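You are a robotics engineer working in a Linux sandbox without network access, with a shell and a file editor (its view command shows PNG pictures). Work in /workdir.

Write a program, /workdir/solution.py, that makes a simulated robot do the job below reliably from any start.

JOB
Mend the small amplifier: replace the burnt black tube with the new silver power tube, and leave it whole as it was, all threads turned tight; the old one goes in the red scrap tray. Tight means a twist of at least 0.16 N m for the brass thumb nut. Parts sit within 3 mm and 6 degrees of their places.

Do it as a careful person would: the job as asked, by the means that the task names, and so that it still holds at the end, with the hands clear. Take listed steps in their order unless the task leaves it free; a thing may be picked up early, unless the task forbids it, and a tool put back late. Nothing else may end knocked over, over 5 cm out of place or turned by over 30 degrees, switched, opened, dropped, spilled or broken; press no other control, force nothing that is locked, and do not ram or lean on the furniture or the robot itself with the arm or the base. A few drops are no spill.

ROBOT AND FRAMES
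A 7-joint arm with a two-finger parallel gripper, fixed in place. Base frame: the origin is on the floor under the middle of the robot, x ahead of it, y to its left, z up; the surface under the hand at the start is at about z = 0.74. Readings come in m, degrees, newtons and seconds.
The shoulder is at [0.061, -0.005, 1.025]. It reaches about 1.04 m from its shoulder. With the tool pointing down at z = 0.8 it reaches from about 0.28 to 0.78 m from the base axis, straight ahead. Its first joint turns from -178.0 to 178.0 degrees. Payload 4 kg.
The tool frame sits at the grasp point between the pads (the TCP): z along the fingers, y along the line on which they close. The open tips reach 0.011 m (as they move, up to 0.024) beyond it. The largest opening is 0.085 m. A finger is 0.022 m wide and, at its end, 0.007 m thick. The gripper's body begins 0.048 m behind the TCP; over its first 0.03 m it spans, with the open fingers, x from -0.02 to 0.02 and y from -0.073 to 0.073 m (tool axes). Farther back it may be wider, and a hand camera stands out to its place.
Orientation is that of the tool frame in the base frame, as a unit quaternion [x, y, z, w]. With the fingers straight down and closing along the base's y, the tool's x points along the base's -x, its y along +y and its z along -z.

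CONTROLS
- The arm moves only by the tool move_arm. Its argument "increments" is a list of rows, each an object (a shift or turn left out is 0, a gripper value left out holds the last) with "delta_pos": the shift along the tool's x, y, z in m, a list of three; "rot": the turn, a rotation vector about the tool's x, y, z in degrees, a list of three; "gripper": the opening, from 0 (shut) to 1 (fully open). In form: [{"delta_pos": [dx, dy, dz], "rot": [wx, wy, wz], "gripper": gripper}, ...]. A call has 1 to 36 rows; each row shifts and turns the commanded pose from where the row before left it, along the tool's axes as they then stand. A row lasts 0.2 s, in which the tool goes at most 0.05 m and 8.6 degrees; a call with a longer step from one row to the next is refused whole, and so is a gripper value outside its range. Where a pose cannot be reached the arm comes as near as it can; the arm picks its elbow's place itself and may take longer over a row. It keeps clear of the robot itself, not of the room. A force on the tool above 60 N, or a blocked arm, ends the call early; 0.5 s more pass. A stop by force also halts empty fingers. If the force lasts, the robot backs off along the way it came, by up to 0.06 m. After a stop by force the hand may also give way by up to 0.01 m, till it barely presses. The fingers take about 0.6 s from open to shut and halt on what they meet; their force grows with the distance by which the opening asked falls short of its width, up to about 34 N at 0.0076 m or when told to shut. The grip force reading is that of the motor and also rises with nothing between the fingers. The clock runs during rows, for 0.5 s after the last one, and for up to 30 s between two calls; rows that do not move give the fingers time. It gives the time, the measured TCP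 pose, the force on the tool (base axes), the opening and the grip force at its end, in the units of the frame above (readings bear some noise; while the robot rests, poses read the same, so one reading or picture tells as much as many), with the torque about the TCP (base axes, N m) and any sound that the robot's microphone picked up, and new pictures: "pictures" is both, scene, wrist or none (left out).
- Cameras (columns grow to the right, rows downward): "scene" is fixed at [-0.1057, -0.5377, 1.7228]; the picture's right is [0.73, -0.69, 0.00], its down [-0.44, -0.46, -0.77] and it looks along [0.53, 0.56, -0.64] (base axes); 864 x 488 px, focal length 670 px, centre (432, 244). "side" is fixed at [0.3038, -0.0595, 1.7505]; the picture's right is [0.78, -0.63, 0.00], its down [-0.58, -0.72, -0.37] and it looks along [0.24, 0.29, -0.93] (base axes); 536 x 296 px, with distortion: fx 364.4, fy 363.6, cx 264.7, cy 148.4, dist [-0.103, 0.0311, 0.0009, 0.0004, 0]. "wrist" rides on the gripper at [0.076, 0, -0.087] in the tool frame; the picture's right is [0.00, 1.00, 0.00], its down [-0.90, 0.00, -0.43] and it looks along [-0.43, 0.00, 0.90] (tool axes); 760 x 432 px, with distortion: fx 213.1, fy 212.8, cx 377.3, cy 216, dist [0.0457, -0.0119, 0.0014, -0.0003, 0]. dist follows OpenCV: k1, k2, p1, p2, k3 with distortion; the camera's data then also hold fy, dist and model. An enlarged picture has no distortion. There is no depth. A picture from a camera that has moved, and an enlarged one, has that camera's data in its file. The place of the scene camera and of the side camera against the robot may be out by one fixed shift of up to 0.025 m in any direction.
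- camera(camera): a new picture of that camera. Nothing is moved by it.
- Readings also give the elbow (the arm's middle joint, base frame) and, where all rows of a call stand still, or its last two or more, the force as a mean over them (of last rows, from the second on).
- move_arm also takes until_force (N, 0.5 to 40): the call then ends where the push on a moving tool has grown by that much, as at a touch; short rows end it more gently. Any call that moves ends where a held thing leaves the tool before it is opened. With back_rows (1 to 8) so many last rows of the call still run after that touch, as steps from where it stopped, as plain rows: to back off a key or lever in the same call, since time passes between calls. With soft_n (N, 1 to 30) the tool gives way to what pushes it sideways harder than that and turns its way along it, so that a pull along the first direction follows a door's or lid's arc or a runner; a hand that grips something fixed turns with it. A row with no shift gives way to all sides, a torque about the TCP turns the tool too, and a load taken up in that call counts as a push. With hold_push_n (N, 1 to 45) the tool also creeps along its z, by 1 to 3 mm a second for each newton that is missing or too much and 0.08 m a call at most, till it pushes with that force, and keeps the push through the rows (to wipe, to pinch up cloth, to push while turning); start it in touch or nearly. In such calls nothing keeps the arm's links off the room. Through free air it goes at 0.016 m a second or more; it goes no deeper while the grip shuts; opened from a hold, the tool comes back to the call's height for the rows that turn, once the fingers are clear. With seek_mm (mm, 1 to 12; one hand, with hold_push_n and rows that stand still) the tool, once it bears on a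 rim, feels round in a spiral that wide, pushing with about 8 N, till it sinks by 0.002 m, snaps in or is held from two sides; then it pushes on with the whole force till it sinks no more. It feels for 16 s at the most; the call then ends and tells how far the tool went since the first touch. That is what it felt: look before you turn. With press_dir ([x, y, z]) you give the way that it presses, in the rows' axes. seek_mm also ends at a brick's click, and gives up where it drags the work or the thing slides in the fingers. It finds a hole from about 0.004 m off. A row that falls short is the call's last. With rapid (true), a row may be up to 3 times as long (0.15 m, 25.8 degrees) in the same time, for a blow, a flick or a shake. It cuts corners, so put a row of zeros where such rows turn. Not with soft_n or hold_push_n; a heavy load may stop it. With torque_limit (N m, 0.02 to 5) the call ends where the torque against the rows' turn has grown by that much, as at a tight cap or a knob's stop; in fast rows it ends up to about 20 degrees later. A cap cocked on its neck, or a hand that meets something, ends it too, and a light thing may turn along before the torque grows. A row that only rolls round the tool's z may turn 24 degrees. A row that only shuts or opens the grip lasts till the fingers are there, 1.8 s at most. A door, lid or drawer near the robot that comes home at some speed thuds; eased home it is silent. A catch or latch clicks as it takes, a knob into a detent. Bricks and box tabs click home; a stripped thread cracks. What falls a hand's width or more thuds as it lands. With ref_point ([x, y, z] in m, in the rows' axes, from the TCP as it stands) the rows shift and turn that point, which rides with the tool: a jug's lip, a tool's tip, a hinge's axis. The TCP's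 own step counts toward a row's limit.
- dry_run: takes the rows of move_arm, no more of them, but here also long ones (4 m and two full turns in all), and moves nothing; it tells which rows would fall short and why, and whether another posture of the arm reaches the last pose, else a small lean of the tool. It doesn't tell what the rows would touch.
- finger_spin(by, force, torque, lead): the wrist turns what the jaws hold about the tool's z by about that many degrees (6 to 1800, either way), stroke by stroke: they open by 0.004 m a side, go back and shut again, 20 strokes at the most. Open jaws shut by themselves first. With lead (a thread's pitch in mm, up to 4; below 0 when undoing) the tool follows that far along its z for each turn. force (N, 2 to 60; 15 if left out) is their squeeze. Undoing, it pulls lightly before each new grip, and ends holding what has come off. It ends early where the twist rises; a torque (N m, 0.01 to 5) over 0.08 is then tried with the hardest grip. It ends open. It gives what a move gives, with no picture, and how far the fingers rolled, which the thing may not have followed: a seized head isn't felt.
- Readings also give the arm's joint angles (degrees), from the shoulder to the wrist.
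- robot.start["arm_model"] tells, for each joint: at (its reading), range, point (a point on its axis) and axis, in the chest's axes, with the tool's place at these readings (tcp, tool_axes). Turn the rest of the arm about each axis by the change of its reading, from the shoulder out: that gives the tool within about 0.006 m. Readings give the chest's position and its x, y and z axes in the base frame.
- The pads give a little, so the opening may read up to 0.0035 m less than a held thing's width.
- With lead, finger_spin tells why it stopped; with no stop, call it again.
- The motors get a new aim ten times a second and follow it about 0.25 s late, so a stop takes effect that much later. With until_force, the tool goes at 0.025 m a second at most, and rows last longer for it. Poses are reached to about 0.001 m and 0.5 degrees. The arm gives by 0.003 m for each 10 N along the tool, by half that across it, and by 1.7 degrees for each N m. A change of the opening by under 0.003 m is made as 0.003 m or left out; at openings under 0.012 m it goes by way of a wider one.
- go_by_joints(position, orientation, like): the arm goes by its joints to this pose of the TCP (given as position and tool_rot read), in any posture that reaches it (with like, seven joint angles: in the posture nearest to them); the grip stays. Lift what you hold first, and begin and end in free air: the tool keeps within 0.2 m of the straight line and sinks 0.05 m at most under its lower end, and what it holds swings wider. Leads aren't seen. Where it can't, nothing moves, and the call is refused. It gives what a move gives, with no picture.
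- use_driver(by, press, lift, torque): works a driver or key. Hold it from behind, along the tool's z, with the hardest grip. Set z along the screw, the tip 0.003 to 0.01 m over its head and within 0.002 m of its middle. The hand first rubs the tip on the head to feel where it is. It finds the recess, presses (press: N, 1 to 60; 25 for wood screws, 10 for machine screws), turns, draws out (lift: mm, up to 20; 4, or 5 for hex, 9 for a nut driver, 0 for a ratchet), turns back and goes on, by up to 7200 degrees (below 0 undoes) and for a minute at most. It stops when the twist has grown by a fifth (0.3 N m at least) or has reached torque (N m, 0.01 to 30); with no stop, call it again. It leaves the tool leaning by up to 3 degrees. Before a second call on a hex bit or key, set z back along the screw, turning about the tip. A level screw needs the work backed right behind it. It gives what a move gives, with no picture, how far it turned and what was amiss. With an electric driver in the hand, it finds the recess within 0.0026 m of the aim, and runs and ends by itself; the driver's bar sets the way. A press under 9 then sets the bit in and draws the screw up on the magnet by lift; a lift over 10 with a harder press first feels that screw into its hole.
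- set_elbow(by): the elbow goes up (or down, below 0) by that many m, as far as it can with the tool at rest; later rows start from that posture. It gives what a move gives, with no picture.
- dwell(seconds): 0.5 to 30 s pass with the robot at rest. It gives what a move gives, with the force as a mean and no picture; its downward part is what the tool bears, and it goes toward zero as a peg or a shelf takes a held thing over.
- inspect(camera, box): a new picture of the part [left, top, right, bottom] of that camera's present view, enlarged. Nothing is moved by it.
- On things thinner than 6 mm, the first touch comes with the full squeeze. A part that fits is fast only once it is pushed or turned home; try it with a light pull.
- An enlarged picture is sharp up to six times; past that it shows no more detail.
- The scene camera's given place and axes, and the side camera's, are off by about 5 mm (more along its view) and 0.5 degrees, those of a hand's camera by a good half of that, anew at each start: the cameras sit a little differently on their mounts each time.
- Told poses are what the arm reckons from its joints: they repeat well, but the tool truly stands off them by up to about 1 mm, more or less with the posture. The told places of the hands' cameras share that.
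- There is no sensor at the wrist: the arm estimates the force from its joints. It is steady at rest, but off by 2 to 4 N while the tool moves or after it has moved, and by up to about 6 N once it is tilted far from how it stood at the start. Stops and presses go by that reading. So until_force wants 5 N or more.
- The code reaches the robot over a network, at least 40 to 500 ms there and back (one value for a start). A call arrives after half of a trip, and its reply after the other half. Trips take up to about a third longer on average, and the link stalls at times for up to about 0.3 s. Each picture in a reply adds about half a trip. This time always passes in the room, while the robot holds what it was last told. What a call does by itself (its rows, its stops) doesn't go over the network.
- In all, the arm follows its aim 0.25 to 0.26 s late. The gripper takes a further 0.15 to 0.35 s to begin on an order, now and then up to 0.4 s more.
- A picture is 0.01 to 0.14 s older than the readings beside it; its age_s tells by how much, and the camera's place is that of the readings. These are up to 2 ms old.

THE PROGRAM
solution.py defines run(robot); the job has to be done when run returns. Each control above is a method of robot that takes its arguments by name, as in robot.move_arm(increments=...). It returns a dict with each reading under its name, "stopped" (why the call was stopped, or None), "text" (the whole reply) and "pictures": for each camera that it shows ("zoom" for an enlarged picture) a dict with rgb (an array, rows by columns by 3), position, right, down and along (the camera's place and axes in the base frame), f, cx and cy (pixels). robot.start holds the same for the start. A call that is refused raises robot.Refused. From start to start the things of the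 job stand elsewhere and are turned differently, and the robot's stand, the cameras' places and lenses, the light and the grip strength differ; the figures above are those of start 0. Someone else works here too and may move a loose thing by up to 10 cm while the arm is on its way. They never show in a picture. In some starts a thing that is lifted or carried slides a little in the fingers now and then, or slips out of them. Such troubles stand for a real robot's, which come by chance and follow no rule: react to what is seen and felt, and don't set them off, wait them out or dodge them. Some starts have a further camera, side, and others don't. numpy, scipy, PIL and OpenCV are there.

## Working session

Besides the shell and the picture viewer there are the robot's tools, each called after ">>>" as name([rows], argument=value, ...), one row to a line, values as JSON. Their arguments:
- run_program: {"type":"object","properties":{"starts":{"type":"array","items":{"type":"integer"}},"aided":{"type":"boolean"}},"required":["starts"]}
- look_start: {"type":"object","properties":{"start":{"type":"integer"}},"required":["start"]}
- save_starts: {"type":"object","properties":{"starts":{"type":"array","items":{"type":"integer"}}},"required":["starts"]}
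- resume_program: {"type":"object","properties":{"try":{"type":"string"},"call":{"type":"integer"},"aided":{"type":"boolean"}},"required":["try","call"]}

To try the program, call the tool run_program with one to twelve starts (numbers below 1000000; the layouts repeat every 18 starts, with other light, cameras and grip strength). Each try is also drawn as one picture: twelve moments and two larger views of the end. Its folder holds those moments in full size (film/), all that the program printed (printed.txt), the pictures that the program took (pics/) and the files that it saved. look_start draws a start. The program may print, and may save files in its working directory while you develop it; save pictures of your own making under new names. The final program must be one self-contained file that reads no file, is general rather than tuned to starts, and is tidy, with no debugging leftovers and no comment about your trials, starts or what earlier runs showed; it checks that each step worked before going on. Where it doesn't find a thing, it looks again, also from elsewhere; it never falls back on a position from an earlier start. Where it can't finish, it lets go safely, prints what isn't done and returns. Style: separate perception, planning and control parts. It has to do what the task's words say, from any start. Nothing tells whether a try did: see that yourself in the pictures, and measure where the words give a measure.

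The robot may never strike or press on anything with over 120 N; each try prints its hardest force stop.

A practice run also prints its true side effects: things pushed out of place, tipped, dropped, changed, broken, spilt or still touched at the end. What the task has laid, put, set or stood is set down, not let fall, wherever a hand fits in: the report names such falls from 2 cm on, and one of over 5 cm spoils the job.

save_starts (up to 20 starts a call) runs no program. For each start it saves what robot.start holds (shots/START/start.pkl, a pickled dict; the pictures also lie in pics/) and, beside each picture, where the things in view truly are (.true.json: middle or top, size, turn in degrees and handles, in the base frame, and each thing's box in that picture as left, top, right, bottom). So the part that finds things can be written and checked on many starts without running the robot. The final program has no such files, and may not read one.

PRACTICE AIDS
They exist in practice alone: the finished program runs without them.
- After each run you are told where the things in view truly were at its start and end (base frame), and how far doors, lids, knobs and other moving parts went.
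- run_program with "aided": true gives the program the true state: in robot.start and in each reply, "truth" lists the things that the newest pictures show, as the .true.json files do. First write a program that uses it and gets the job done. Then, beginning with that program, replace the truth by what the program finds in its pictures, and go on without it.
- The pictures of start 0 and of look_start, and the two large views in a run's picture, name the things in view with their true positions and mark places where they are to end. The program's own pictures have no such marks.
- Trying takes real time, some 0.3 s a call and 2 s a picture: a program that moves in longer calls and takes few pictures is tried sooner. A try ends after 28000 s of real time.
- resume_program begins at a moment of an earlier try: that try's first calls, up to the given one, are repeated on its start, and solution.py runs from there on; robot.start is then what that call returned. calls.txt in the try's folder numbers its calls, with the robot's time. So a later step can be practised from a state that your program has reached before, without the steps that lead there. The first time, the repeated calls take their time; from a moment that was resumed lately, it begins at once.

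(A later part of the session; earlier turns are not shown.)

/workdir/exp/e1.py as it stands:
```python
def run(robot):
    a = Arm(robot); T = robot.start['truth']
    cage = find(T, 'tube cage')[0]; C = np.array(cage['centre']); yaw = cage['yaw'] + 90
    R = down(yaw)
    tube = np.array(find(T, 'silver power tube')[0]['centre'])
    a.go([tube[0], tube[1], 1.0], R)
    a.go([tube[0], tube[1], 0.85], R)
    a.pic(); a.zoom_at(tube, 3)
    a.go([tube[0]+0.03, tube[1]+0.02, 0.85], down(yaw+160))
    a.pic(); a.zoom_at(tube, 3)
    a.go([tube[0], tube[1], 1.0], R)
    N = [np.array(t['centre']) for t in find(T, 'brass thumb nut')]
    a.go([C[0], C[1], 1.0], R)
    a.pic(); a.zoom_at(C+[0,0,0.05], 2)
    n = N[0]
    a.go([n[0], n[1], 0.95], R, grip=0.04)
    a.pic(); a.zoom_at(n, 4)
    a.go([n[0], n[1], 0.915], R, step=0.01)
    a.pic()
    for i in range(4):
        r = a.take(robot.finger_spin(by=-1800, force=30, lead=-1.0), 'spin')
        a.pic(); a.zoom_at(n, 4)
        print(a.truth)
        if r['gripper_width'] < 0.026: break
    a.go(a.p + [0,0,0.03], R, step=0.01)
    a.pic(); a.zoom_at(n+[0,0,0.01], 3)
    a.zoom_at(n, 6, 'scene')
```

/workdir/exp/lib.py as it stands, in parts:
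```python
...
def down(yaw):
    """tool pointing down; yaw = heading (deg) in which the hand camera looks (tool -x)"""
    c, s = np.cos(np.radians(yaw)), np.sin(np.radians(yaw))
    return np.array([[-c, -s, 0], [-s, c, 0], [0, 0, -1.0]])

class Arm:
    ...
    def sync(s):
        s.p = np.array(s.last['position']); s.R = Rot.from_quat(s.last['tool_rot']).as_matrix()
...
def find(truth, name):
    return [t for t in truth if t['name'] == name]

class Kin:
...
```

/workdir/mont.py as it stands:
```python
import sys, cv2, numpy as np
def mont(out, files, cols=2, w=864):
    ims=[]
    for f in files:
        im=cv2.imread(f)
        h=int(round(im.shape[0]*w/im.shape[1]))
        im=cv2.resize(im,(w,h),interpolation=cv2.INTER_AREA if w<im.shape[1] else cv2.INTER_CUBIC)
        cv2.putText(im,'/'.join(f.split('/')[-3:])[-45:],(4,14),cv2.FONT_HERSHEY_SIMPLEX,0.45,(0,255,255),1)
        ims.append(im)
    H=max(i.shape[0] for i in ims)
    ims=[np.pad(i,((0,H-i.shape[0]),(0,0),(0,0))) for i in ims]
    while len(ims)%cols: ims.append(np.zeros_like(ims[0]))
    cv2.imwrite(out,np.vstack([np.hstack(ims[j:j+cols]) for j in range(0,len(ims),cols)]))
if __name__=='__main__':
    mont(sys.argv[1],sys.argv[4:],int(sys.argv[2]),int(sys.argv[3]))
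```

```bash
cd /workdir; cat runs/006_start0/printed.txt | sed 's/q=\[[^]]*\]//; s/stop=None//; s/j=\[[^]]*\]//; s/\[0.032, 0.032, 0.083\], //g; s/silver power tube/S/g' | grep -v "err mm" | cut -c1-230 | sed -n '20,100p'; ls runs/006_start0/pics/*.png | xargs -n1 basename | tr '\n' ' '
```

```text
[20] go t=272.2 p=[0.4572, -0.0188, 0.8839]  F=[0.6, -0.1, 1.5] T=[0.08, 0.15, 0.01] w=0.0457 gf=0.1   []
[21] pic wrist
[22] zoom wrist
[23] go t=274.5 p=[0.4567, -0.0188, 0.7763]  F=[0.5, -0.4, 1.4] T=[0.19, -0.03, 0.05] w=0.0457 gf=0.0   []
[24] jaw t=276.2 p=[0.4566, -0.0187, 0.7763]  F=[0.7, -0.1, 1.7] T=[0.18, 0.02, 0.06] w=0.0284 gf=34.0   []
[25] go t=277.5 p=[0.457, -0.0173, 0.8435]  F=[2.3, -2.1, -0.8] T=[0.38, 0.26, -0.08] w=0.0284 gf=33.4   []
[26] zoom wrist
   TRUTH [('S', [0.583, 0.251, 0.84], -90.0, 0, [0.799, 0.882]), ('S', [0.458, -0.017, 0.829], 78.0, 92, [0.808, 0.851])]
[27] go t=279.2 p=[0.6001, -0.0246, 0.8423]  F=[0.4, -1.5, 0.5] T=[0.41, 0.03, 0.03] w=0.0284 gf=33.8   []
[28] go t=280.3 p=[0.6001, -0.025, 0.783]  F=[-0.1, -2.5, 0.9] T=[0.43, 0.14, -0.03] w=0.0284 gf=34.0   []
[29] go t=282.3 p=[0.6003, -0.0253, 0.7761]  F=[-0.5, -2.1, 1.2] T=[0.4, -0.05, 0.0] w=0.0284 gf=33.9  stop=stopped in row 7: the force on the tool changed by as much a []
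[30] jaw t=283.5 p=[0.6003, -0.0253, 0.7762]  F=[0.0, -2.1, 1.0] T=[0.41, -0.03, -0.01] w=0.0461 gf=0.1   []
[31] go t=284.6 p=[0.5994, -0.0256, 0.8336]  F=[0.5, -0.1, 0.0] T=[0.24, 0.04, 0.0] w=0.0461 gf=0.2   []
[32] go t=286.9 p=[0.5849, -0.0249, 0.8252]  F=[0.4, -1.4, -0.1] T=[0.44, 0.1, 0.06] w=0.0461 gf=0.0   []
[33] zoom wrist
   TRUTH [('S', [0.583, 0.251, 0.84], -90.0, 0, [0.799, 0.882]), ('S', [0.601, -0.022, 0.763], 93.0, 92, [0.74, 0.786])]
[34] go t=288.7 p=[0.5844, -0.025, 0.7758]  F=[0.6, -1.2, 1.5] T=[0.48, 0.21, 0.32] w=0.0461 gf=0.2   []
[35] zoom wrist
[36] jaw t=290.8 p=[0.5842, -0.025, 0.7756]  F=[0.5, -1.5, 1.3] T=[0.46, 0.16, 0.29] w=0.0292 gf=34.5   []
[37] zoom wrist
   TRUTH [('S', [0.583, 0.251, 0.84], -90.0, 0, [0.799, 0.882]), ('S', [0.601, -0.025, 0.763], 92.0, 92, [0.739, 0.786])]
[38] go t=293.1 p=[0.5841, -0.0244, 0.9454]  F=[1.7, -1.5, -1.0] T=[0.47, 0.29, 0.22] w=0.0292 gf=33.9   []
[39] zoom wrist
[40] go t=297.2 p=[0.5828, 0.1868, 0.9473]  F=[-0.6, -1.4, -0.9] T=[0.93, -0.19, -0.11] w=0.0284 gf=33.6   []
[41] zoom wrist
   TRUTH [('S', [0.583, 0.251, 0.84], -90.0, 0, [0.799, 0.882]), ('S', [0.582, 0.195, 0.931], -39.0, 34, [0.884, 0.978])]
[42] go t=298.9 p=[0.5791, 0.1979, 0.8745]  F=[0.7, 14.3, -2.5] T=[0.97, 0.28, 0.27] w=0.0284 gf=33.4   []
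[43] pic scene
[44] zoom scene
   TRUTH [('S', [0.583, 0.25, 0.84], -90.0, 0, [0.799, 0.882]), ('S', [0.579, 0.205, 0.863], -32.0, 48, [0.819, 0.908])]
[45] go t=301.2 p=[0.579, 0.1977, 0.874]  F=[1.2, -1.4, -0.4] T=[0.76, 0.15, 0.24] w=0.0284 gf=34.1  stop=stopped in row 6: the force on the tool changed by as much a []
[46] pic scene
[47] zoom scene
   TRUTH [('S', [0.583, 0.25, 0.84], -90.0, 0, [0.799, 0.882]), ('S', [0.579, 0.205, 0.863], -32.0, 48, [0.818, 0.907])]
[48] go t=308.9 p=[0.5799, 0.1949, 0.854]  F=[-6.4, 8.2, 12.5] T=[1.06, 0.21, 0.01] w=0.0284 gf=34.0   []
[49] pic scene
[50] zoom scene
   TRUTH [('S', [0.583, 0.25, 0.84], -90.0, 0, [0.799, 0.882]), ('S', [0.58, 0.203, 0.842], -36.0, 41, [0.796, 0.888]), ('amplifier chassis', [0.606, 0.224, 0.823], [0.23, 0.165, 0.153], -90.0, 0, [0.747, 0.9])]
[51] go t=310.1 p=[0.58, 0.1949, 0.8543]  F=[-5.2, 8.4, 11.2] T=[1.36, 0.19, 0.31] w=0.0284 gf=33.6   []
[52] jaw t=311.8 p=[0.5799, 0.1949, 0.8543]  F=[0.3, -1.5, -1.5] T=[0.7, 0.04, -0.03] w=0.0446 gf=0.0   []
[53] go t=313.0 p=[0.5846, 0.1788, 0.9383]  F=[-0.4, -3.5, -2.0] T=[0.88, -0.05, -0.21] w=0.0446 gf=0.0   []
[54] go t=316.3 p=[0.584, 0.2256, 0.971]  F=[0.7, -2.0, 0.4] T=[0.29, 0.08, -0.07] w=0.0446 gf=0.1   []
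[55] zoom wrist
   TRUTH [('S', [0.583, 0.25, 0.84], -90.0, 0, [0.799, 0.882]), ('S', [0.58, 0.203, 0.842], -36.0, 41, [0.796, 0.888])]
[56] go t=318.3 p=[0.6592, 0.0346, 0.9599]  F=[-0.1, -2.2, 0.4] T=[0.37, 0.0, 0.02] w=0.05 gf=0.1   []
[57] go t=320.4 p=[0.6581, 0.0342, 0.7728]  F=[1.2, -1.0, 0.6] T=[0.26, 0.01, 0.02] w=0.05 gf=0.2   []
[58] jaw t=321.6 p=[0.6586, 0.0342, 0.773]  F=[0.7, -0.5, 0.4] T=[0.18, 0.11, -0.06] w=0.0335 gf=33.4   []
[59] go t=323.2 p=[0.6597, 0.0338, 0.9604]  F=[-0.6, -1.0, -0.8] T=[0.33, 0.03, 0.03] w=0.0335 gf=33.4   []
[60] go t=326.2 p=[0.5827, 0.2259, 0.9406]  F=[0.1, -2.2, 1.2] T=[0.41, 0.02, -0.04] w=0.0335 gf=34.0   []
[61] zoom wrist
   TRUTH [('tube keeper bar', [0.583, 0.227, 0.918], [0.136, 0.034, 0.008], -89.0, 1, [0.914, 0.923])]
[62] go t=329.2 p=[0.5829, 0.2259, 0.9259]  F=[-0.4, -0.1, 1.6] T=[0.21, 0.05, 0.05] w=0.0335 gf=33.3  stop=stopped in row 11: the force on the tool changed by as much  []
   TRUTH [('tube keeper bar', [0.583, 0.227, 0.918], [0.136, 0.034, 0.008], -89.0, 1, [0.914, 0.923])]
[63] jaw t=330.5 p=[0.5829, 0.2259, 0.9259]  F=[-0.2, 0.2, 1.0] T=[0.16, 0.04, 0.04] w=0.0504 gf=0.0   []
[64] go t=331.3 p=[0.583, 0.2251, 0.9601]  F=[-1.2, -0.5, 0.9] T=[0.03, -0.16, 0.04] w=0.0504 gf=0.1   []
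[65] zoom wrist
   TRUTH [('tube keeper bar', [0.583, 0.227, 0.904], [0.136, 0.034, 0.008], -89.0, 0, [0.9, 0.908]), ('tube cage', [0.623, 0.414, 0.793], [0.148, 0.048, 0.092], -163.0, 0, [0.747, 0.839])]
[66] go t=334.2 p=[0.59, 0.3902, 0.9201]  F=[1.1, -0.4, 1.1] T=[0.15, 0.14, -0.12] w=0.0706 gf=0.1   []
[67] go t=335.2 p=[0.6228, 0.4138, 0.8901]  F=[-0.1, -2.6, 1.9] T=[0.46, -0.12, 0.0] w=0.0706 gf=0.0   []
[68] go t=336.4 p=[0.6223, 0.4156, 0.8399]  F=[0.4, -1.3, 2.3] T=[0.41, 0.05, 0.04] w=0.0706 gf=0.0   []
[69] jaw t=338.4 p=[0.6232, 0.4152, 0.8393]  F=[-0.8, -2.4, 3.1] T=[0.46, -0.16, 0.1] w=0.0479 gf=33.6   []
[70] go t=340.0 p=[0.6222, 0.4148, 0.8607]  F=[0.7, -1.3, -0.9] T=[0.22, 0.18, -0.07] w=0.0479 gf=32.8   []
[71] go t=341.5 p=[0.5595, 0.4188, 0.9194]  F=[1.1, -1.7, -0.3] T=[0.51, 0.18, -0.04] w=0.0479 gf=33.4   []
[72] go t=342.7 p=[0.5195, 0.3998, 1.009]  F=[-0.1, 0.1, -2.0] T=[0.18, 0.02, -0.06] w=0.0479 gf=34.2   []
[73] go t=345.4 p=[0.5821, 0.2259, 1.006]  F=[-0.2, -0.5, -0.9] T=[0.16, -0.07, -0.03] w=0.0479 gf=34.3   []
[74] pic wrist
   TRUTH [('tube cage', [0.583, 0.224, 0.96], [0.148, 0.048, 0.092], -91.0, 0, [0.914, 1.007])]
[75] go t=353.1 p=[0.5834, 0.2255, 0.9103]  F=[0.6, -1.2, 0.4] T=[0.28, 0.02, 0.04] w=0.0479 gf=33.6  stop=stopped in row 35: the force on the tool changed by as much  []
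[76] pic wrist
   TRUTH [('tube cage', [0.583, 0.225, 0.864], [0.148, 0.048, 0.092], -90.0, 0, [0.818, 0.911])]
[77] jaw t=355.3 p=[0.5832, 0.225, 0.9092]  F=[0.5, -1.1, 1.8] T=[0.23, 0.06, 0.02] w=0.0706 gf=0.1   []
[78] go t=356.3 p=[0.5824, 0.2252, 0.9602]  F=[0.2, -0.5, 0.5] T=[0.09, 0.02, 0.07] w=0.0706 gf=0.0   []
[79] pic wrist
   TRUTH [('tube cage', [0.584, 0.225, 0.864], [0.148, 0.048, 0.092], -90.0, 0, [0.818, 0.91]), ('brass thumb nut', [0.434, 0.354, 0.753], [0.024, 0.024, 0.012], -108.0, 0, [0.747, 0.759]), ('brass thumb nut', [0.433, 0.416, 0.753
[80] go t=358.2 p=[0.4328, 0.3543, 0.9609]  F=[-0.2, -0.9, -0.8] T=[0.25, -0.03, 0.08] w=0.0403 gf=0.1   []
[81] go t=359.6 p=[0.4328, 0.356, 0.8197]  F=[0.5, -1.1, 1.4] T=[0.36, -0.05, 0.01] w=0.0403 gf=0.1   []
[82] zoom wrist
[83] go t=361.1 p=[0.4319, 0.3547, 0.7738]  F=[0.7, -2.8, 0.4] T=[0.47, 0.16, 0.09] w=0.0403 gf=0.0   []
[84] jaw t=362.5 p=[0.4314, 0.3551, 0.7734]  F=[0.7, -2.8, 0.3] T=[0.52, 0.22, 0.07] w=0.023 gf=33.8   []
[85] go t=364.2 p=[0.4337, 0.3546, 0.9404]  F=[0.1, -0.3, -0.1] T=[0.28, 0.0, -0.04] w=0.023 gf=33.2   []
[86] go t=366.2 p=[0.5754, 0.2866, 0.936]  F=[-14.9, 1.6, 6.1] T=[-0.11, 0.49, -0.09] w=0.023 gf=33.7   []
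098_zoom.png 122_wrist.png 123_zoom.png 128_zoom.png 135_zoom.png 137_zoom.png 140_zoom.png 142_zoom.png 144_zoom.png 146_scene.png 147_zoom.png 149_scene.png 150_zoom.png 152_scene.png 153_zoom.png 158_zoom.png 165_zoom.png 169_zoom.png 179_wrist.png 181_wrist.png 184_wrist.png 187_zoom.png 193_zoom.png 195_zoom.png 206_zoom.png 208_zoom.png 214_zoom.png 220_zoom.png 222_zoom.png 233_zoom.png 236_zoom.png 
```

```bash
cd /workdir; python3 mont.py tmp/m.jpg 3 600 runs/006_start0/pics/{123,128,135,137,140,142,144,147,165}_zoom.png
```

```text
(no output)
```

View /workdir/tmp/m.jpg

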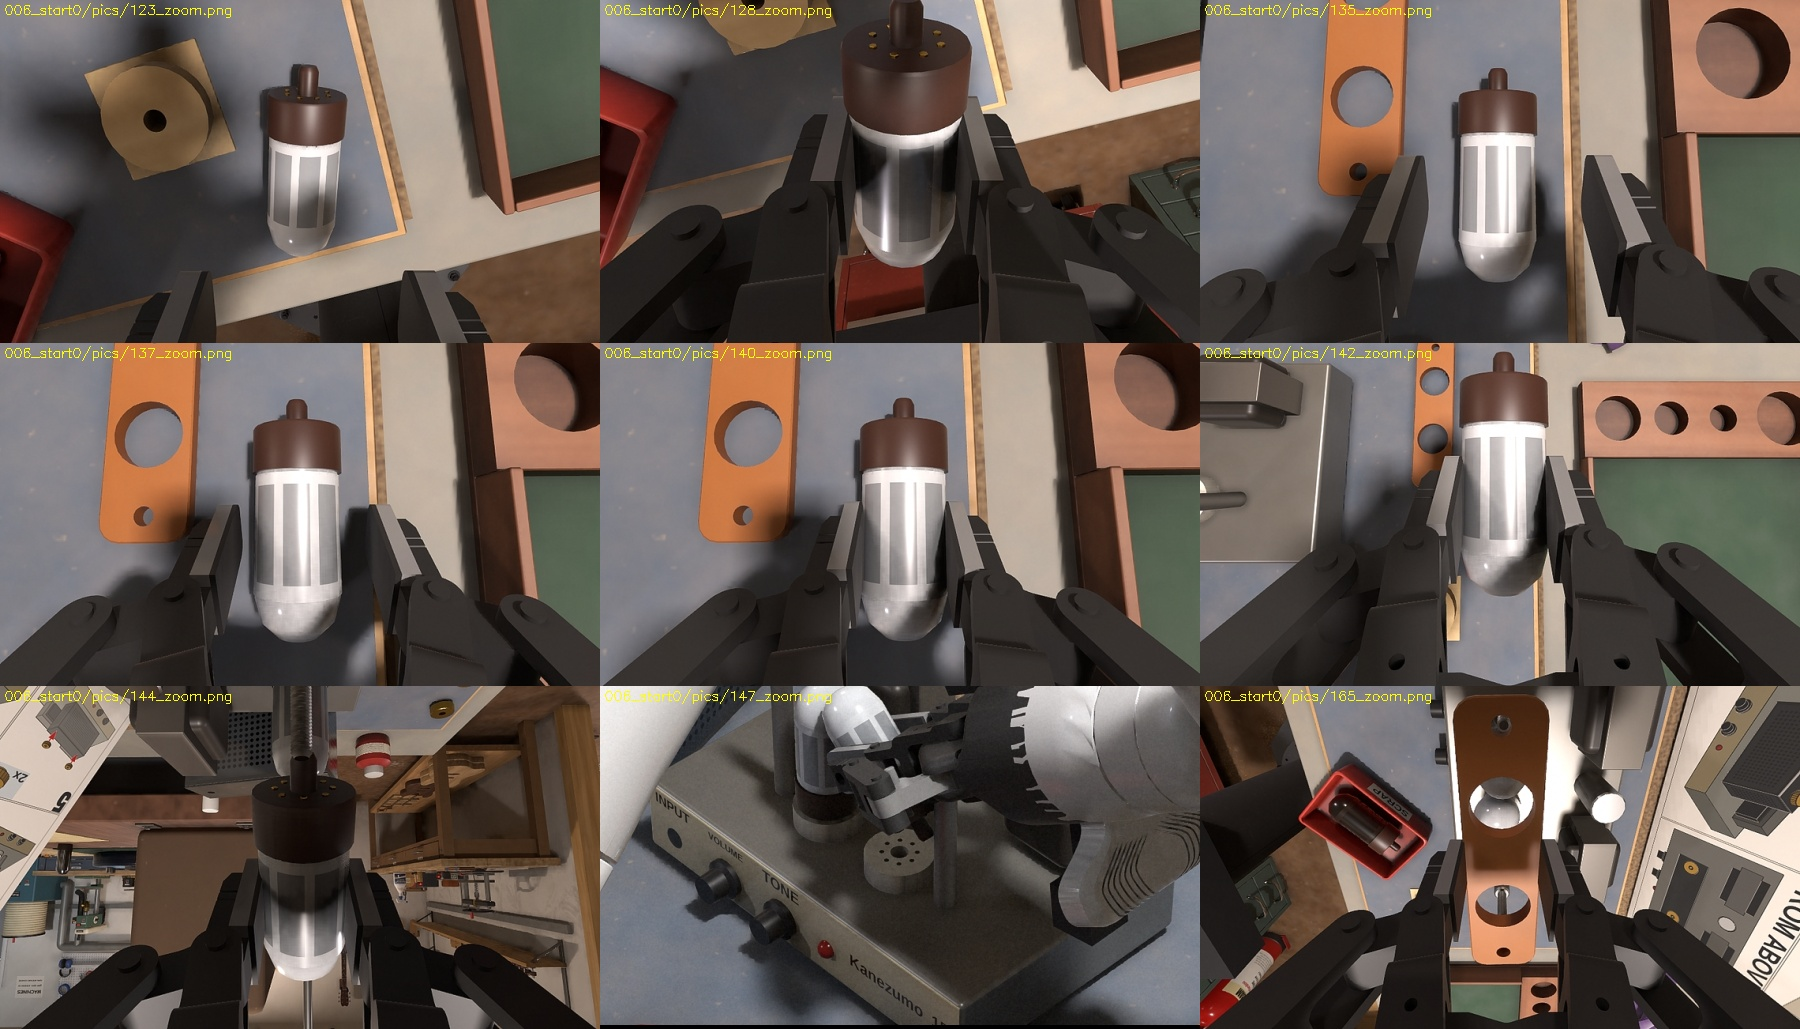

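```bash
cd /workdir; grep -o "stopped in row[^']*" runs/004_start0/printed.txt | head -2; cat > exp/e5.py <<'EOF'
def run(robot):
    import time
    a = Arm(robot); T = robot.start['truth']; K = Kin(robot.start)
    cage = find(T, 'tube cage')[0]; C = np.array(cage['centre']); yaw = cage['yaw'] + 90
    cp, cR = a.p.copy(), a.R.copy()
    def go(p, R=None, extra=0, **kw):
        nonlocal cp, cR
        R = cR if R is None else R; p = np.array(p, float)
        a.p, a.R = cp, cR
        rows = a.rows(p, R, kw.pop('step', 0.04), kw.pop('turn', 8)) + [{}] * extra
        r = robot.move_arm(increments=rows, **kw); a.last = r; a.sync()
        cp, cR = p, R
        print(f"t={r['clock']} cmd={np.round((p - C) * 1000, 1)} err={np.round((a.p - p) * 1000, 2)} deg={np.round(np.degrees(Rot.from_matrix(a.R @ R.T).as_rotvec()), 2)} F={r['force']} T={r['wrist_torque']} j={r['joint angles']}", r['stopped'] or '')
        if r['stopped']: print(r['text'])
    P = np.array([C[0], C[1], 0.96])
    go(P + [0, 0, 0.04], down(yaw - 90))
    go(P); go(P, extra=3); go(P, extra=8)
    for d in ([1, 0, 0], [0, 1, 0]):
        for k in (1, 2, 3, 4, 2, 0):
            go(P + np.array(d) * 0.0003 * k)
    go(P - [0, 0, 0.01], step=0.002); go(P - [0, 0, 0.02], step=0.002, until_force=6)
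    go(P)
    print(robot.dry_run(increments=[{'delta_pos': [0, 0, -0.5]}, {'rot': [0, 0, 200]}])['text'])
    print(robot.dry_run(increments=[{'delta_pos': [0, 0, -0.02]}, {'rot': [0, 0, 50]}]))
    for h in (-180, -270):
        go(P, down(yaw + h), turn=23.9)
    t = time.process_time(); x = np.random.rand(500, 500)
    for i in range(20): x @ x
    print('cpu', time.process_time() - t)
EOF
cat exp/lib.py exp/e5.py > solution.py
```

```text
stopped in row 7: the force on the tool changed by as much as was asked; the commanded pose now lies on the row
stopped in row 7: the force on the tool changed by as much as was asked; the commanded pose now lies on the row
```

>>> run_program(starts=[2,7,4,5], aided=true)

```text
start 2: the program ran to its end; ended at 26 s after 23 calls; force stops 0; side effects: none; picture: runs/007_start2/film.png
truly, at the start (base frame, m): tube cage middle [0.633, 0.025, 0.843], turned -90.0 degrees; silver power tube middle [0.506, -0.151, 0.762], turned 155.0 degrees; brass thumb nut middle [0.633, 0.083, 0.895], turned -90.0 degrees; brass thumb nut middle [0.633, -0.033, 0.895], turned -90.0 degrees; scrap top [0.62, -0.2, 0.752], turned 109.0 degrees; fret wax bottle middle [0.533, 0.325, 0.766], turned -90.0 degrees; fretboard oil bottle middle [0.608, 0.325, 0.78], turned -90.0 degrees; amplifier chassis middle [0.656, 0.025, 0.823], turned -90.0 degrees; string cleaner bottle middle [0.678, 0.325, 0.782], turned -90.0 degrees; blue job board middle [0.623, 0.015, 0.75], turned -90.0 degrees
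truly, at the end (base frame, m): tube cage middle [0.633, 0.025, 0.843], turned -90.0 degrees; silver power tube middle [0.506, -0.151, 0.762], turned 155.0 degrees; brass thumb nut middle [0.633, 0.083, 0.895], turned -90.0 degrees; brass thumb nut middle [0.633, -0.033, 0.895], turned -90.0 degrees; scrap top [0.62, -0.2, 0.752], turned 109.0 degrees; amplifier chassis middle [0.656, 0.025, 0.823], turned -90.0 degrees; blue job board middle [0.623, 0.015, 0.75], turned -90.0 degrees; amplifier leaflet middle [0.903, 0.015, 0.873], turned -90.0 degrees; red scrap tray middle [0.62, -0.2, 0.763], turned 109.0 degrees; fretboard oil bottle middle [0.608, 0.325, 0.78], turned -90.0 degrees; string cleaner bottle middle [0.678, 0.325, 0.782], turned -90.0 degrees; guitar polish bottle middle [0.753, 0.325, 0.79], turned -90.0 degrees; fret wax bottle middle [0.533, 0.325, 0.766], turned -90.0 degrees
-15.5, 64.4, 10.3, 76.0, 80.9] 
would fall short: row 1, 2 (row 1: joint 6 at its end (1 is at the shoulder); short by 0.291 m and 1.0 degrees; no clear posture reaches the last pose from here)
{'stopped': None, 'text': 'every row is in reach', 'every row is in reach': '', 'truth': [{'name': 'tube cage', 'centre': [0.633, 0.025, 0.843], 'size': [0.148, 0.048, 0.092], 'yaw': -90.0, 'tilt': 0, 'foot_top_z': [0.797, 0.889]}, {'name': 'silver power tube', 'centre': [0.506, -0.151, 0.762], 'size': [0.032, 0.032, 0.083], 'yaw': 155.0, 'tilt': 92, 'foot_top_z': [0.741, 0.783]}, {'name': 'brass thumb nut', 'centre': [0.633, 0.083, 0.895], 'size': [0.024, 0.024, 0.012], 'yaw': -90.0, 'tilt': 0, 'foot_top_z': [0.889, 0.901]}, {'name': 'brass thumb nut', 'centre': [0.633, -0.033, 0.895], 'size': [0.024, 0.024, 0.012], 'yaw': -90.0, 'tilt': 0, 'foot_top_z': [0.889, 0.901]}, {'name': 'scrap',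 'top': [0.62, -0.2, 0.752], 'size': [0.104, 0.069], 'yaw': 109.0}, {'name': 'amplifier chassis', 'centre': [0.656, 0.025, 0.823], 'size': [0.23, 0.165, 0.153], 'yaw': -90.0, 'tilt': 0, 'foot_top_z': [0.747, 0.9]}, {'name': 'blue job board', 'centre': [0.623, 0.015, 0.75], 'size': [0.54, 0.34, 0.021], 'yaw': -90.0, 'tilt': 0, 'foot_top_z': [0.74, 0.761]}, {'name': 'amplifier leaflet', 'centre': [0.903, 0.015, 0.873], 'size': [0.42, 0.193, 0.265], 'yaw': -90.0, 'tilt': 0, 'foot_top_z': [0.74, 1.005]}, {'name': 'red scrap tray', 'centre': [0.62, -0.2, 0.763], 'size': [0.11, 0.075, 0.03], 'yaw': 109.0, 'tilt': 1, 'foot_top_z': [0.747, 0.779]}, {'name': 'fretboard oil bottle', 'centre': [0.608, 0.325, 0.78], 'size': [0.028, 0.028, 0.08], 'yaw': -90.0, 'tilt': 0, 'foot_top_z': [0.74, 0.82]}, {'name': 'string cleaner bottle', 'centre': [0.678, 0.325, 0.782], 'size': [0.022, 0.022, 0.085], 'yaw': -90.0, 'tilt': 0, 'foot_top_z': [0.74, 0.825]}, {'name': 'guitar polish bottle', 'centre': [0.753, 0.325, 0.79], 'size': [0.038, 0.038, 0.1], 'yaw': -90.0, 'tilt': 0, 'foot_top_z': [0.74, 0.84]}, {'name': 'fret wax bottle', 'centre': [0.533, 0.325, 0.766], 'size': [0.046, 0.046, 0.052], 'yaw': -90.0, 'tilt': 0, 'foot_top_z': [0.74, 0.792]}], 'pictures': {}}
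t=23.8 cmd=[  0.   0. 117.] err=[ 0.   0.3 -0.2] deg=[ 0.23 -0.11 -0.11] F=[1.0, -0.4, 0.0] T=[0.0, 0.19, 0.12] j=[27.2, 47.1, 55.2, 66.2, -37.5, 83.8, 21.9] 
t=25.9 cmd=[  0.   0. 117.] err=[ 0.3  0.7 -0.4] deg=[-0.24 -0.24  0.08] F=[0.6, 0.0, -0.7] T=[-0.02, 0.03, 0.09] j=[32.6, 54.4, 74.3, 66.5, -51.5, 91.5, -60.4] 
cpu 0.19920882800000017

start 7: the program ran to its end; ended at 23 s after 23 calls; force stops 0; side effects: none; picture: runs/007_start7/film.png
truly, at the start (base frame, m): tube cage middle [0.583, -0.125, 0.843], turned -90.0 degrees; silver power tube middle [0.468, -0.174, 0.763], turned 153.0 degrees; brass thumb nut middle [0.583, -0.067, 0.895], turned -90.0 degrees; brass thumb nut middle [0.583, -0.183, 0.895], turned -90.0 degrees; scrap top [0.587, -0.298, 0.751], turned 0.0 degrees; fret wax bottle middle [0.483, 0.175, 0.766], turned -90.0 degrees; amplifier chassis middle [0.605, -0.125, 0.823], turned -90.0 degrees; fretboard oil bottle middle [0.558, 0.175, 0.78], turned -90.0 degrees; blue job board middle [0.573, -0.135, 0.75], turned -90.0 degrees
truly, at the end (base frame, m): tube cage middle [0.583, -0.125, 0.843], turned -90.0 degrees; silver power tube middle [0.468, -0.174, 0.763], turned 153.0 degrees; brass thumb nut middle [0.583, -0.067, 0.895], turned -90.0 degrees; brass thumb nut middle [0.583, -0.183, 0.895], turned -90.0 degrees; scrap top [0.587, -0.298, 0.751], turned 0.0 degrees; amplifier chassis middle [0.605, -0.125, 0.823], turned -90.0 degrees; blue job board middle [0.573, -0.135, 0.75], turned -90.0 degrees; red scrap tray middle [0.587, -0.298, 0.762], turned 0.0 degrees; fretboard oil bottle middle [0.558, 0.175, 0.78], turned -90.0 degrees; fret wax bottle middle [0.483, 0.175, 0.766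], turned -90.0 degrees; string cleaner bottle middle [0.628, 0.175, 0.782], turned -90.0 degrees; amplifier leaflet middle [0.853, -0.135, 0.873], turned -90.0 degrees; guitar polish bottle middle [0.703, 0.175, 0.79], turned -90.0 degrees
8.0 degrees; another posture of the arm reaches the last pose)', 'would fall short': 'row 2 (row 2: joint 6, 7 at its end (1 is at the shoulder); short by 0.002 m and 48.0 degrees; another posture of the arm reaches the last pose)', 'truth': [{'name': 'tube cage', 'centre': [0.583, -0.125, 0.843], 'size': [0.148, 0.048, 0.092], 'yaw': -90.0, 'tilt': 0, 'foot_top_z': [0.797, 0.889]}, {'name': 'silver power tube', 'centre': [0.468, -0.174, 0.763], 'size': [0.032, 0.032, 0.083], 'yaw': 153.0, 'tilt': 92, 'foot_top_z': [0.745, 0.78]}, {'name': 'brass thumb nut', 'centre': [0.583, -0.067, 0.895], 'size': [0.024, 0.024, 0.012], 'yaw': -90.0, 'tilt': 0, 'foot_top_z': [0.889, 0.901]}, {'name': 'brass thumb nut', 'centre': [0.583, -0.183, 0.895], 'size': [0.024, 0.024, 0.012], 'yaw': -90.0, 'tilt': 0, 'foot_top_z': [0.889, 0.901]}, {'name': 'scrap', 'top': [0.587, -0.298, 0.751], 'size': [0.104, 0.069], 'yaw': 0.0}, {'name': 'amplifier chassis', 'centre': [0.605, -0.125, 0.823], 'size': [0.23, 0.165, 0.153], 'yaw': -90.0, 'tilt': 0, 'foot_top_z': [0.747, 0.9]}, {'name': 'blue job board', 'centre': [0.573, -0.135, 0.75], 'size': [0.54, 0.34, 0.021], 'yaw': -90.0, 'tilt': 0, 'foot_top_z': [0.74, 0.761]}, {'name': 'red scrap tray', 'centre': [0.587, -0.298, 0.762], 'size': [0.11, 0.075, 0.03], 'yaw': 0.0, 'tilt': 0, 'foot_top_z': [0.747, 0.777]}, {'name': 'fretboard oil bottle', 'centre': [0.558, 0.175, 0.78], 'size': [0.028, 0.028, 0.08], 'yaw': -90.0, 'tilt': 0, 'foot_top_z': [0.74, 0.82]}, {'name': 'fret wax bottle', 'centre': [0.483, 0.175, 0.766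], 'size': [0.046, 0.046, 0.052], 'yaw': -90.0, 'tilt': 0, 'foot_top_z': [0.74, 0.792]}, {'name': 'string cleaner bottle', 'centre': [0.628, 0.175, 0.782], 'size': [0.022, 0.022, 0.085], 'yaw': -90.0, 'tilt': 0, 'foot_top_z': [0.74, 0.825]}, {'name': 'amplifier leaflet', 'centre': [0.853, -0.135, 0.873], 'size': [0.42, 0.193, 0.265], 'yaw': -90.0, 'tilt': 0, 'foot_top_z': [0.74, 1.005]}, {'name': 'guitar polish bottle', 'centre': [0.703, 0.175, 0.79], 'size': [0.038, 0.038, 0.1], 'yaw': -90.0, 'tilt': 0, 'foot_top_z': [0.74, 0.84]}], 'pictures': {}}
t=22.1 cmd=[  0.   0. 117.] err=[-66.2  35.6  38.6] deg=[ -0.     0.14 115.  ] F=[1.7, 1.2, -0.4] T=[-0.19, 0.16, -0.05] j=[-155.2, -69.3, -62.8, 84.1, -69.6, 117.4, -175.6] 
t=22.8 cmd=[  0.   0. 117.] err=[-67.5  34.9  38.7] deg=[-1.10e-01 -1.10e-01 -1.55e+02] F=[1.1, 0.6, 0.3] T=[-0.12, 0.1, 0.01] j=[-155.2, -69.3, -62.7, 84.3, -69.4, 117.3, -175.3] 
cpu 0.23196803200000016

start 4: the program ran to its end; ended at 30 s after 23 calls; force stops 0; side effects: none; picture: runs/007_start4/film.png
truly, at the start (base frame, m): tube cage middle [0.536, -0.43, 0.843], turned -135.0 degrees; silver power tube middle [0.441, -0.352, 0.763], turned -123.0 degrees; brass thumb nut middle [0.577, -0.389, 0.895], turned -135.0 degrees; brass thumb nut middle [0.495, -0.471, 0.895], turned -135.0 degrees; scrap top [0.349, -0.581, 0.751], turned 29.0 degrees
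truly, at the end (base frame, m): tube cage middle [0.536, -0.43, 0.843], turned -135.0 degrees; silver power tube middle [0.441, -0.352, 0.763], turned -123.0 degrees; brass thumb nut middle [0.577, -0.389, 0.895], turned -135.0 degrees; brass thumb nut middle [0.495, -0.471, 0.895], turned -135.0 degrees; scrap top [0.349, -0.581, 0.751], turned 29.0 degrees; amplifier chassis middle [0.552, -0.446, 0.823], turned -135.0 degrees; blue job board middle [0.522, -0.43, 0.75], turned -135.0 degrees; amplifier leaflet middle [0.72, -0.628, 0.873], turned -135.0 degrees; red scrap tray middle [0.349, -0.581, 0.762], turned 29.0 degrees; fretboard oil bottle middle [0.73, -0.2, 0.78], turned -135.0 degrees; string cleaner bottle middle [0.78, -0.249, 0.782], turned -135.0 degrees; guitar polish bottle middle [0.833, -0.302, 0.79], turned -135.0 degrees; fret wax bottle middle [0.677, -0.147, 0.766], turned -135.0 degrees
70.0] 
would fall short: row 1, 2 (row 1: joint 4, 6 at its end (1 is at the shoulder); short by 0.38 m and 1.0 degrees; no clear posture reaches the last pose from here)
{'stopped': None, 'text': 'every row is in reach', 'every row is in reach': '', 'truth': [{'name': 'tube cage', 'centre': [0.536, -0.43, 0.843], 'size': [0.148, 0.048, 0.092], 'yaw': -135.0, 'tilt': 0, 'foot_top_z': [0.797, 0.889]}, {'name': 'silver power tube', 'centre': [0.441, -0.352, 0.763], 'size': [0.032, 0.032, 0.083], 'yaw': -123.0, 'tilt': 92, 'foot_top_z': [0.745, 0.78]}, {'name': 'brass thumb nut', 'centre': [0.577, -0.389, 0.895], 'size': [0.024, 0.024, 0.012], 'yaw': -135.0, 'tilt': 0, 'foot_top_z': [0.889, 0.901]}, {'name': 'brass thumb nut', 'centre': [0.495, -0.471, 0.895], 'size': [0.024, 0.024, 0.012], 'yaw': -135.0, 'tilt': 0, 'foot_top_z': [0.889, 0.901]}, {'name': 'scrap',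 'top': [0.349, -0.581, 0.751], 'size': [0.104, 0.069], 'yaw': 29.0}, {'name': 'amplifier chassis', 'centre': [0.552, -0.446, 0.823], 'size': [0.23, 0.165, 0.153], 'yaw': -135.0, 'tilt': 0, 'foot_top_z': [0.747, 0.9]}, {'name': 'blue job board', 'centre': [0.522, -0.43, 0.75], 'size': [0.54, 0.34, 0.021], 'yaw': -135.0, 'tilt': 0, 'foot_top_z': [0.74, 0.761]}, {'name': 'amplifier leaflet', 'centre': [0.72, -0.628, 0.873], 'size': [0.42, 0.193, 0.265], 'yaw': -135.0, 'tilt': 0, 'foot_top_z': [0.74, 1.005]}, {'name': 'red scrap tray', 'centre': [0.349, -0.581, 0.762], 'size': [0.11, 0.075, 0.03], 'yaw': 29.0, 'tilt': 0, 'foot_top_z': [0.747, 0.777]}, {'name': 'fretboard oil bottle', 'centre': [0.73, -0.2, 0.78], 'size': [0.028, 0.028, 0.08], 'yaw': -135.0, 'tilt': 0, 'foot_top_z': [0.74, 0.82]}, {'name': 'string cleaner bottle', 'centre': [0.78, -0.249, 0.782], 'size': [0.022, 0.022, 0.085], 'yaw': -135.0, 'tilt': 0, 'foot_top_z': [0.74, 0.825]}, {'name': 'guitar polish bottle', 'centre': [0.833, -0.302, 0.79], 'size': [0.038, 0.038, 0.1], 'yaw': -135.0, 'tilt': 0, 'foot_top_z': [0.74, 0.84]}, {'name': 'fret wax bottle', 'centre': [0.677, -0.147, 0.766], 'size': [0.046, 0.046, 0.052], 'yaw': -135.0, 'tilt': 0, 'foot_top_z': [0.74, 0.792]}], 'pictures': {}}
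t=27.9 cmd=[  0.   0. 117.] err=[-0.1 -0.4 -0.2] deg=[ 0.11 -0.04 -0.28] F=[0.3, 1.5, 1.0] T=[-0.27, 0.03, 0.02] j=[123.6, -54.7, 141.0, 43.5, 30.8, 89.0, -14.5] 
t=30.4 cmd=[  0.   0. 117.] err=[-0.1 -0.1  0. ] deg=[ 0.11  0.04 -0.23] F=[-0.4, 1.1, 0.5] T=[-0.25, -0.04, 0.04] j=[129.4, -52.1, 160.7, 42.8, 15.1, 87.0, -97.6] 
cpu 0.19942004700000004

start 5: the program ran to its end; ended at 32 s after 23 calls; force stops 0; side effects: none; picture: runs/007_start5/film.png
truly, at the start (base frame, m): tube cage middle [0.43, 0.324, 0.843], turned -45.0 degrees; silver power tube middle [0.393, 0.205, 0.763], turned 48.0 degrees; brass thumb nut middle [0.389, 0.365, 0.895], turned -45.0 degrees; brass thumb nut middle [0.471, 0.283, 0.895], turned -45.0 degrees; scrap top [0.588, 0.189, 0.751], turned -169.0 degrees; fret wax bottle middle [0.147, 0.465, 0.766], turned -45.0 degrees; fretboard oil bottle middle [0.2, 0.518, 0.78], turned -45.0 degrees; string cleaner bottle middle [0.249, 0.568, 0.782], turned -45.0 degrees
truly, at the end (base frame, m): tube cage middle [0.43, 0.324, 0.843], turned -45.0 degrees; silver power tube middle [0.393, 0.205, 0.763], turned 48.0 degrees; brass thumb nut middle [0.389, 0.365, 0.895], turned -45.0 degrees; brass thumb nut middle [0.471, 0.283, 0.895], turned -45.0 degrees; scrap top [0.588, 0.189, 0.751], turned -169.0 degrees; amplifier chassis middle [0.446, 0.34, 0.823], turned -45.0 degrees; blue job board middle [0.43, 0.31, 0.75], turned -45.0 degrees; red scrap tray middle [0.588, 0.189, 0.762], turned -169.0 degrees; amplifier leaflet middle [0.627, 0.508, 0.873], turned -45.0 degrees; fretboard oil bottle middle [0.2, 0.518, 0.78], turned -45.0 degrees; string cleaner bottle middle [0.249, 0.568,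 0.782], turned -45.0 degrees; guitar polish bottle middle [0.302, 0.621, 0.79], turned -45.0 degrees; fret wax bottle middle [0.147, 0.465, 0.766], turned -45.0 degrees
[51.6, 29.1, 16.6, 84.8, -8.5, 67.4, 101.2] 
would fall short: row 1, 2 (row 1: joint 6 at its end (1 is at the shoulder); short by 0.236 m and 0.0 degrees; no clear posture reaches the last pose from here)
{'stopped': None, 'text': 'every row is in reach', 'every row is in reach': '', 'truth': [{'name': 'tube cage', 'centre': [0.43, 0.324, 0.843], 'size': [0.148, 0.048, 0.092], 'yaw': -45.0, 'tilt': 0, 'foot_top_z': [0.797, 0.889]}, {'name': 'silver power tube', 'centre': [0.393, 0.205, 0.763], 'size': [0.032, 0.032, 0.083], 'yaw': 48.0, 'tilt': 92, 'foot_top_z': [0.745, 0.78]}, {'name': 'brass thumb nut', 'centre': [0.389, 0.365, 0.895], 'size': [0.024, 0.024, 0.012], 'yaw': -45.0, 'tilt': 0, 'foot_top_z': [0.889, 0.901]}, {'name': 'brass thumb nut', 'centre': [0.471, 0.283, 0.895], 'size': [0.024, 0.024, 0.012], 'yaw': -45.0, 'tilt': 0, 'foot_top_z': [0.889, 0.901]}, {'name': 'scrap', 'top': [0.588, 0.189, 0.751], 'size': [0.104, 0.069], 'yaw': -169.0}, {'name': 'amplifier chassis', 'centre': [0.446, 0.34, 0.823], 'size': [0.23, 0.165, 0.153], 'yaw': -45.0, 'tilt': 0, 'foot_top_z': [0.747, 0.9]}, {'name': 'blue job board', 'centre': [0.43, 0.31, 0.75], 'size': [0.54, 0.34, 0.021], 'yaw': -45.0, 'tilt': 0, 'foot_top_z': [0.74, 0.761]}, {'name': 'red scrap tray', 'centre': [0.588, 0.189, 0.762], 'size': [0.11, 0.075, 0.03], 'yaw': -169.0, 'tilt': 0, 'foot_top_z': [0.747, 0.777]}, {'name': 'amplifier leaflet', 'centre': [0.627, 0.508, 0.873], 'size': [0.42, 0.193, 0.265], 'yaw': -45.0, 'tilt': 0, 'foot_top_z': [0.74, 1.005]}, {'name': 'fretboard oil bottle', 'centre': [0.2, 0.518, 0.78], 'size': [0.028,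 0.028, 0.08], 'yaw': -45.0, 'tilt': 0, 'foot_top_z': [0.74, 0.82]}, {'name': 'string cleaner bottle', 'centre': [0.249, 0.568, 0.782], 'size': [0.022, 0.022, 0.085], 'yaw': -45.0, 'tilt': 0, 'foot_top_z': [0.74, 0.825]}, {'name': 'guitar polish bottle', 'centre': [0.302, 0.621, 0.79], 'size': [0.038, 0.038, 0.1], 'yaw': -45.0, 'tilt': 0, 'foot_top_z': [0.74, 0.84]}, {'name': 'fret wax bottle', 'centre': [0.147, 0.465, 0.766], 'size': [0.046, 0.046, 0.052], 'yaw': -45.0, 'tilt': 0, 'foot_top_z': [0.74, 0.792]}], 'pictures': {}}
t=29.4 cmd=[  0.   0. 117.] err=[ 0.3 -0.2  0.5] deg=[0.11 0.04 0.13] F=[1.5, -0.8, -0.8] T=[0.0, 0.15, -0.03] j=[82.3, 51.8, 85.7, 86.2, -51.7, 89.0, 47.2] 
t=31.7 cmd=[  0.   0. 117.] err=[0.7 0.  0.7] deg=[-0.19 -0.17 -0.28] F=[0.9, -0.2, 1.0] T=[-0.07, -0.1, -0.01] j=[82.1, 63.4, 102.0, 86.0, -63.5, 102.3, -35.5] 
cpu 0.202264789
```

```bash
cd /workdir; ls -ld --time-style=full-iso runs/*/printed.txt runs/*/solution.py | tail -8 | cut -c30-; cat runs/*_start2/printed.txt | cut -c1-400
```

```text
0 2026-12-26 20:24:13.833796880 +0000 runs/007_start2/printed.txt
1 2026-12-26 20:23:37.696926676 +0000 runs/007_start2/solution.py
9 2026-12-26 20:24:16.021796859 +0000 runs/007_start4/printed.txt
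1 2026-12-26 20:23:35.716417414 +0000 runs/007_start4/solution.py
2 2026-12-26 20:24:18.497796835 +0000 runs/007_start5/printed.txt
1 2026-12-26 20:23:38.403769437 +0000 runs/007_start5/solution.py
9 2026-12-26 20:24:08.741796930 +0000 runs/007_start7/printed.txt
1 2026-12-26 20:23:38.303317969 +0000 runs/007_start7/solution.py
t=3.0 cmd=[  0.   0. 157.] err=[0.4 0.2 0.1] deg=[ 0.08  0.08 -0.16] F=[-1.1, 0.2, -0.4] T=[-0.12, -0.21, 0.15] j=[-4.8, 39.8, -15.5, 58.7, 9.8, 82.7, 81.4] 
t=4.0 cmd=[  0.   0. 117.] err=[ 0.   0.3 -0.9] deg=[-0.    0.16  0.16] F=[0.5, -0.9, 0.0] T=[0.25, 0.08, 0.09] j=[-5.1, 41.0, -15.4, 64.2, 10.3, 76.2, 80.9] 
t=5.4 cmd=[  0.   0. 117.] err=[0.2 0.4 0.1] deg=[0.   0.   0.16] F=[0.5, -0.5, 0.0] T=[0.18, 0.08, 0.07] j=[-5.1, 40.9, -15.4, 64.2, 10.3, 76.1, 80.9] 
t=7.8 cmd=[  0.   0. 117.] err=[0.2 0.5 0. ] deg=[0.   0.   0.16] F=[0.5, -0.4, 0.0] T=[0.18, 0.08, 0.06] j=[-5.1, 40.9, -15.4, 64.2, 10.3, 76.1, 80.9] 
t=8.6 cmd=[  0.3   0.  117. ] err=[-0.1  0.4  0.1] deg=[0.   0.   0.16] F=[0.5, -0.4, 0.1] T=[0.18, 0.08, 0.06] j=[-5.1, 40.9, -15.4, 64.2, 10.3, 76.1, 80.9] 
t=9.4 cmd=[  0.6   0.  117. ] err=[-0.4  0.4  0. ] deg=[0.   0.   0.16] F=[0.5, -0.5, 0.1] T=[0.19, 0.07, 0.07] j=[-5.1, 40.9, -15.4, 64.2, 10.3, 76.1, 80.9] 
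t=10.2 cmd=[  0.9   0.  117. ] err=[-0.1  0.5  0. ] deg=[-0.    0.16  0.16] F=[0.2, -0.7, 0.5] T=[0.23, 0.01, 0.03] j=[-5.1, 41.1, -15.4, 63.9, 10.3, 76.3, 81.0] 
t=11.0 cmd=[  1.2   0.  117. ] err=[-0.3  0.4  0.4] deg=[0.   0.   0.16] F=[0.3, -0.9, 0.6] T=[0.26, 0.01, 0.02] j=[-5.1, 41.0, -15.4, 63.9, 10.3, 76.3, 81.0] 
t=11.8 cmd=[  0.6   0.  117. ] err=[0.3 0.4 0.3] deg=[0.   0.   0.16] F=[0.3, -1.0, 0.4] T=[0.27, 0.02, 0.01] j=[-5.1, 41.0, -15.4, 63.9, 10.3, 76.3, 81.0] 
t=12.6 cmd=[  0.   0. 117.] err=[0.9 0.4 0.3] deg=[0.   0.   0.16] F=[0.3, -0.9, 0.4] T=[0.26, 0.02, 0.01] j=[-5.1, 41.0, -15.4, 63.9, 10.3, 76.3, 81.0] 
t=13.4 cmd=[  0.    0.3 117. ] err=[0.  0.7 0.4] deg=[0.   0.   0.16] F=[-0.1, -0.4, -0.5] T=[0.22, -0.04, 0.06] j=[-5.1, 40.9, -15.4, 64.2, 10.3, 76.2, 80.9] 
t=14.2 cmd=[  0.    0.6 117. ] err=[0.1 0.3 0.4] deg=[0.   0.   0.16] F=[-0.2, -0.4, -0.5] T=[0.22, -0.04, 0.05] j=[-5.1, 40.9, -15.4, 64.2, 10.3, 76.2, 80.9] 
t=15.0 cmd=[  0.    0.9 117. ] err=[ 0.  -0.   0.3] deg=[0.   0.   0.16] F=[-0.2, -0.4, -0.5] T=[0.21, -0.05, 0.05] j=[-5.1, 40.9, -15.4, 64.2, 10.3, 76.2, 80.9] 
t=15.8 cmd=[  0.    1.2 117. ] err=[ 0.1 -0.3  0.4] deg=[0.   0.   0.16] F=[-0.2, -0.4, -0.5] T=[0.22, -0.04, 0.05] j=[-5.1, 40.9, -15.4, 64.2, 10.3, 76.2, 80.9] 
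t=16.6 cmd=[  0.    0.6 117. ] err=[0.1 0.3 0.4] deg=[0.   0.   0.16] F=[-0.2, -0.4, -0.4] T=[0.22, -0.05, 0.06] j=[-5.1, 40.9, -15.4, 64.2, 10.3, 76.2, 80.9] 
t=17.4 cmd=[  0.   0. 117.] err=[0.1 0.9 0.4] deg=[0.   0.   0.16] F=[-0.2, -0.3, -0.5] T=[0.2, -0.05, 0.06] j=[-5.1, 40.9, -15.4, 64.2, 10.3, 76.2, 80.9] 
t=19.2 cmd=[  0.   0. 107.] err=[ 0.5  0.3 -0.3] deg=[-0.    0.16  0.16] F=[-0.2, -0.8, 0.4] T=[0.25, 0.0, 0.13] j=[-5.2, 41.4, -15.4, 65.2, 10.4, 74.7, 80.8] 
t=21.0 cmd=[ 0.  0. 97.] err=[ 0.3  0.5 -0.1] deg=[-0.    0.16  0.16] F=[0.6, 0.0, 0.8] T=[0.06, 0.1, 0.04] j=[-5.2, 41.8, -15.3, 66.3, 10.6, 73.2, 80.6] 
t=21.8 cmd=[  0.   0. 117.] err=[-0.3  0.4 -0.6] deg=[0.16 0.   0.16] F=[-0.7, 0.1, -1.4] T=[0.12, -0.03, -0.07] j=[-5.2, 40.9, -15.5, 64.4, 10.3, 76.0, 80.9] 
would fall short: row 1, 2 (row 1: joint 6 at its end (1 is at the shoulder); short by 0.291 m and 1.0 degrees; no clear posture reaches the last pose from here)
{'stopped': None, 'text': 'every row is in reach', 'every row is in reach': '', 'truth': [{'name': 'tube cage', 'centre': [0.633, 0.025, 0.843], 'size': [0.148, 0.048, 0.092], 'yaw': -90.0, 'tilt': 0, 'foot_top_z': [0.797, 0.889]}, {'name': 'silver power tube', 'centre': [0.506, -0.151, 0.762], 'size': [0.032, 0.032, 0.083], 'yaw': 155.0, 'tilt': 92, 'foot_top_z': [0.741, 0.783]}, {'name': 'brass 
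t=23.8 cmd=[  0.   0. 117.] err=[ 0.   0.3 -0.2] deg=[ 0.23 -0.11 -0.11] F=[1.0, -0.4, 0.0] T=[0.0, 0.19, 0.12] j=[27.2, 47.1, 55.2, 66.2, -37.5, 83.8, 21.9] 
t=25.9 cmd=[  0.   0. 117.] err=[ 0.3  0.7 -0.4] deg=[-0.24 -0.24  0.08] F=[0.6, 0.0, -0.7] T=[-0.02, 0.03, 0.09] j=[32.6, 54.4, 74.3, 66.5, -51.5, 91.5, -60.4] 
cpu 0.19920882800000017
```

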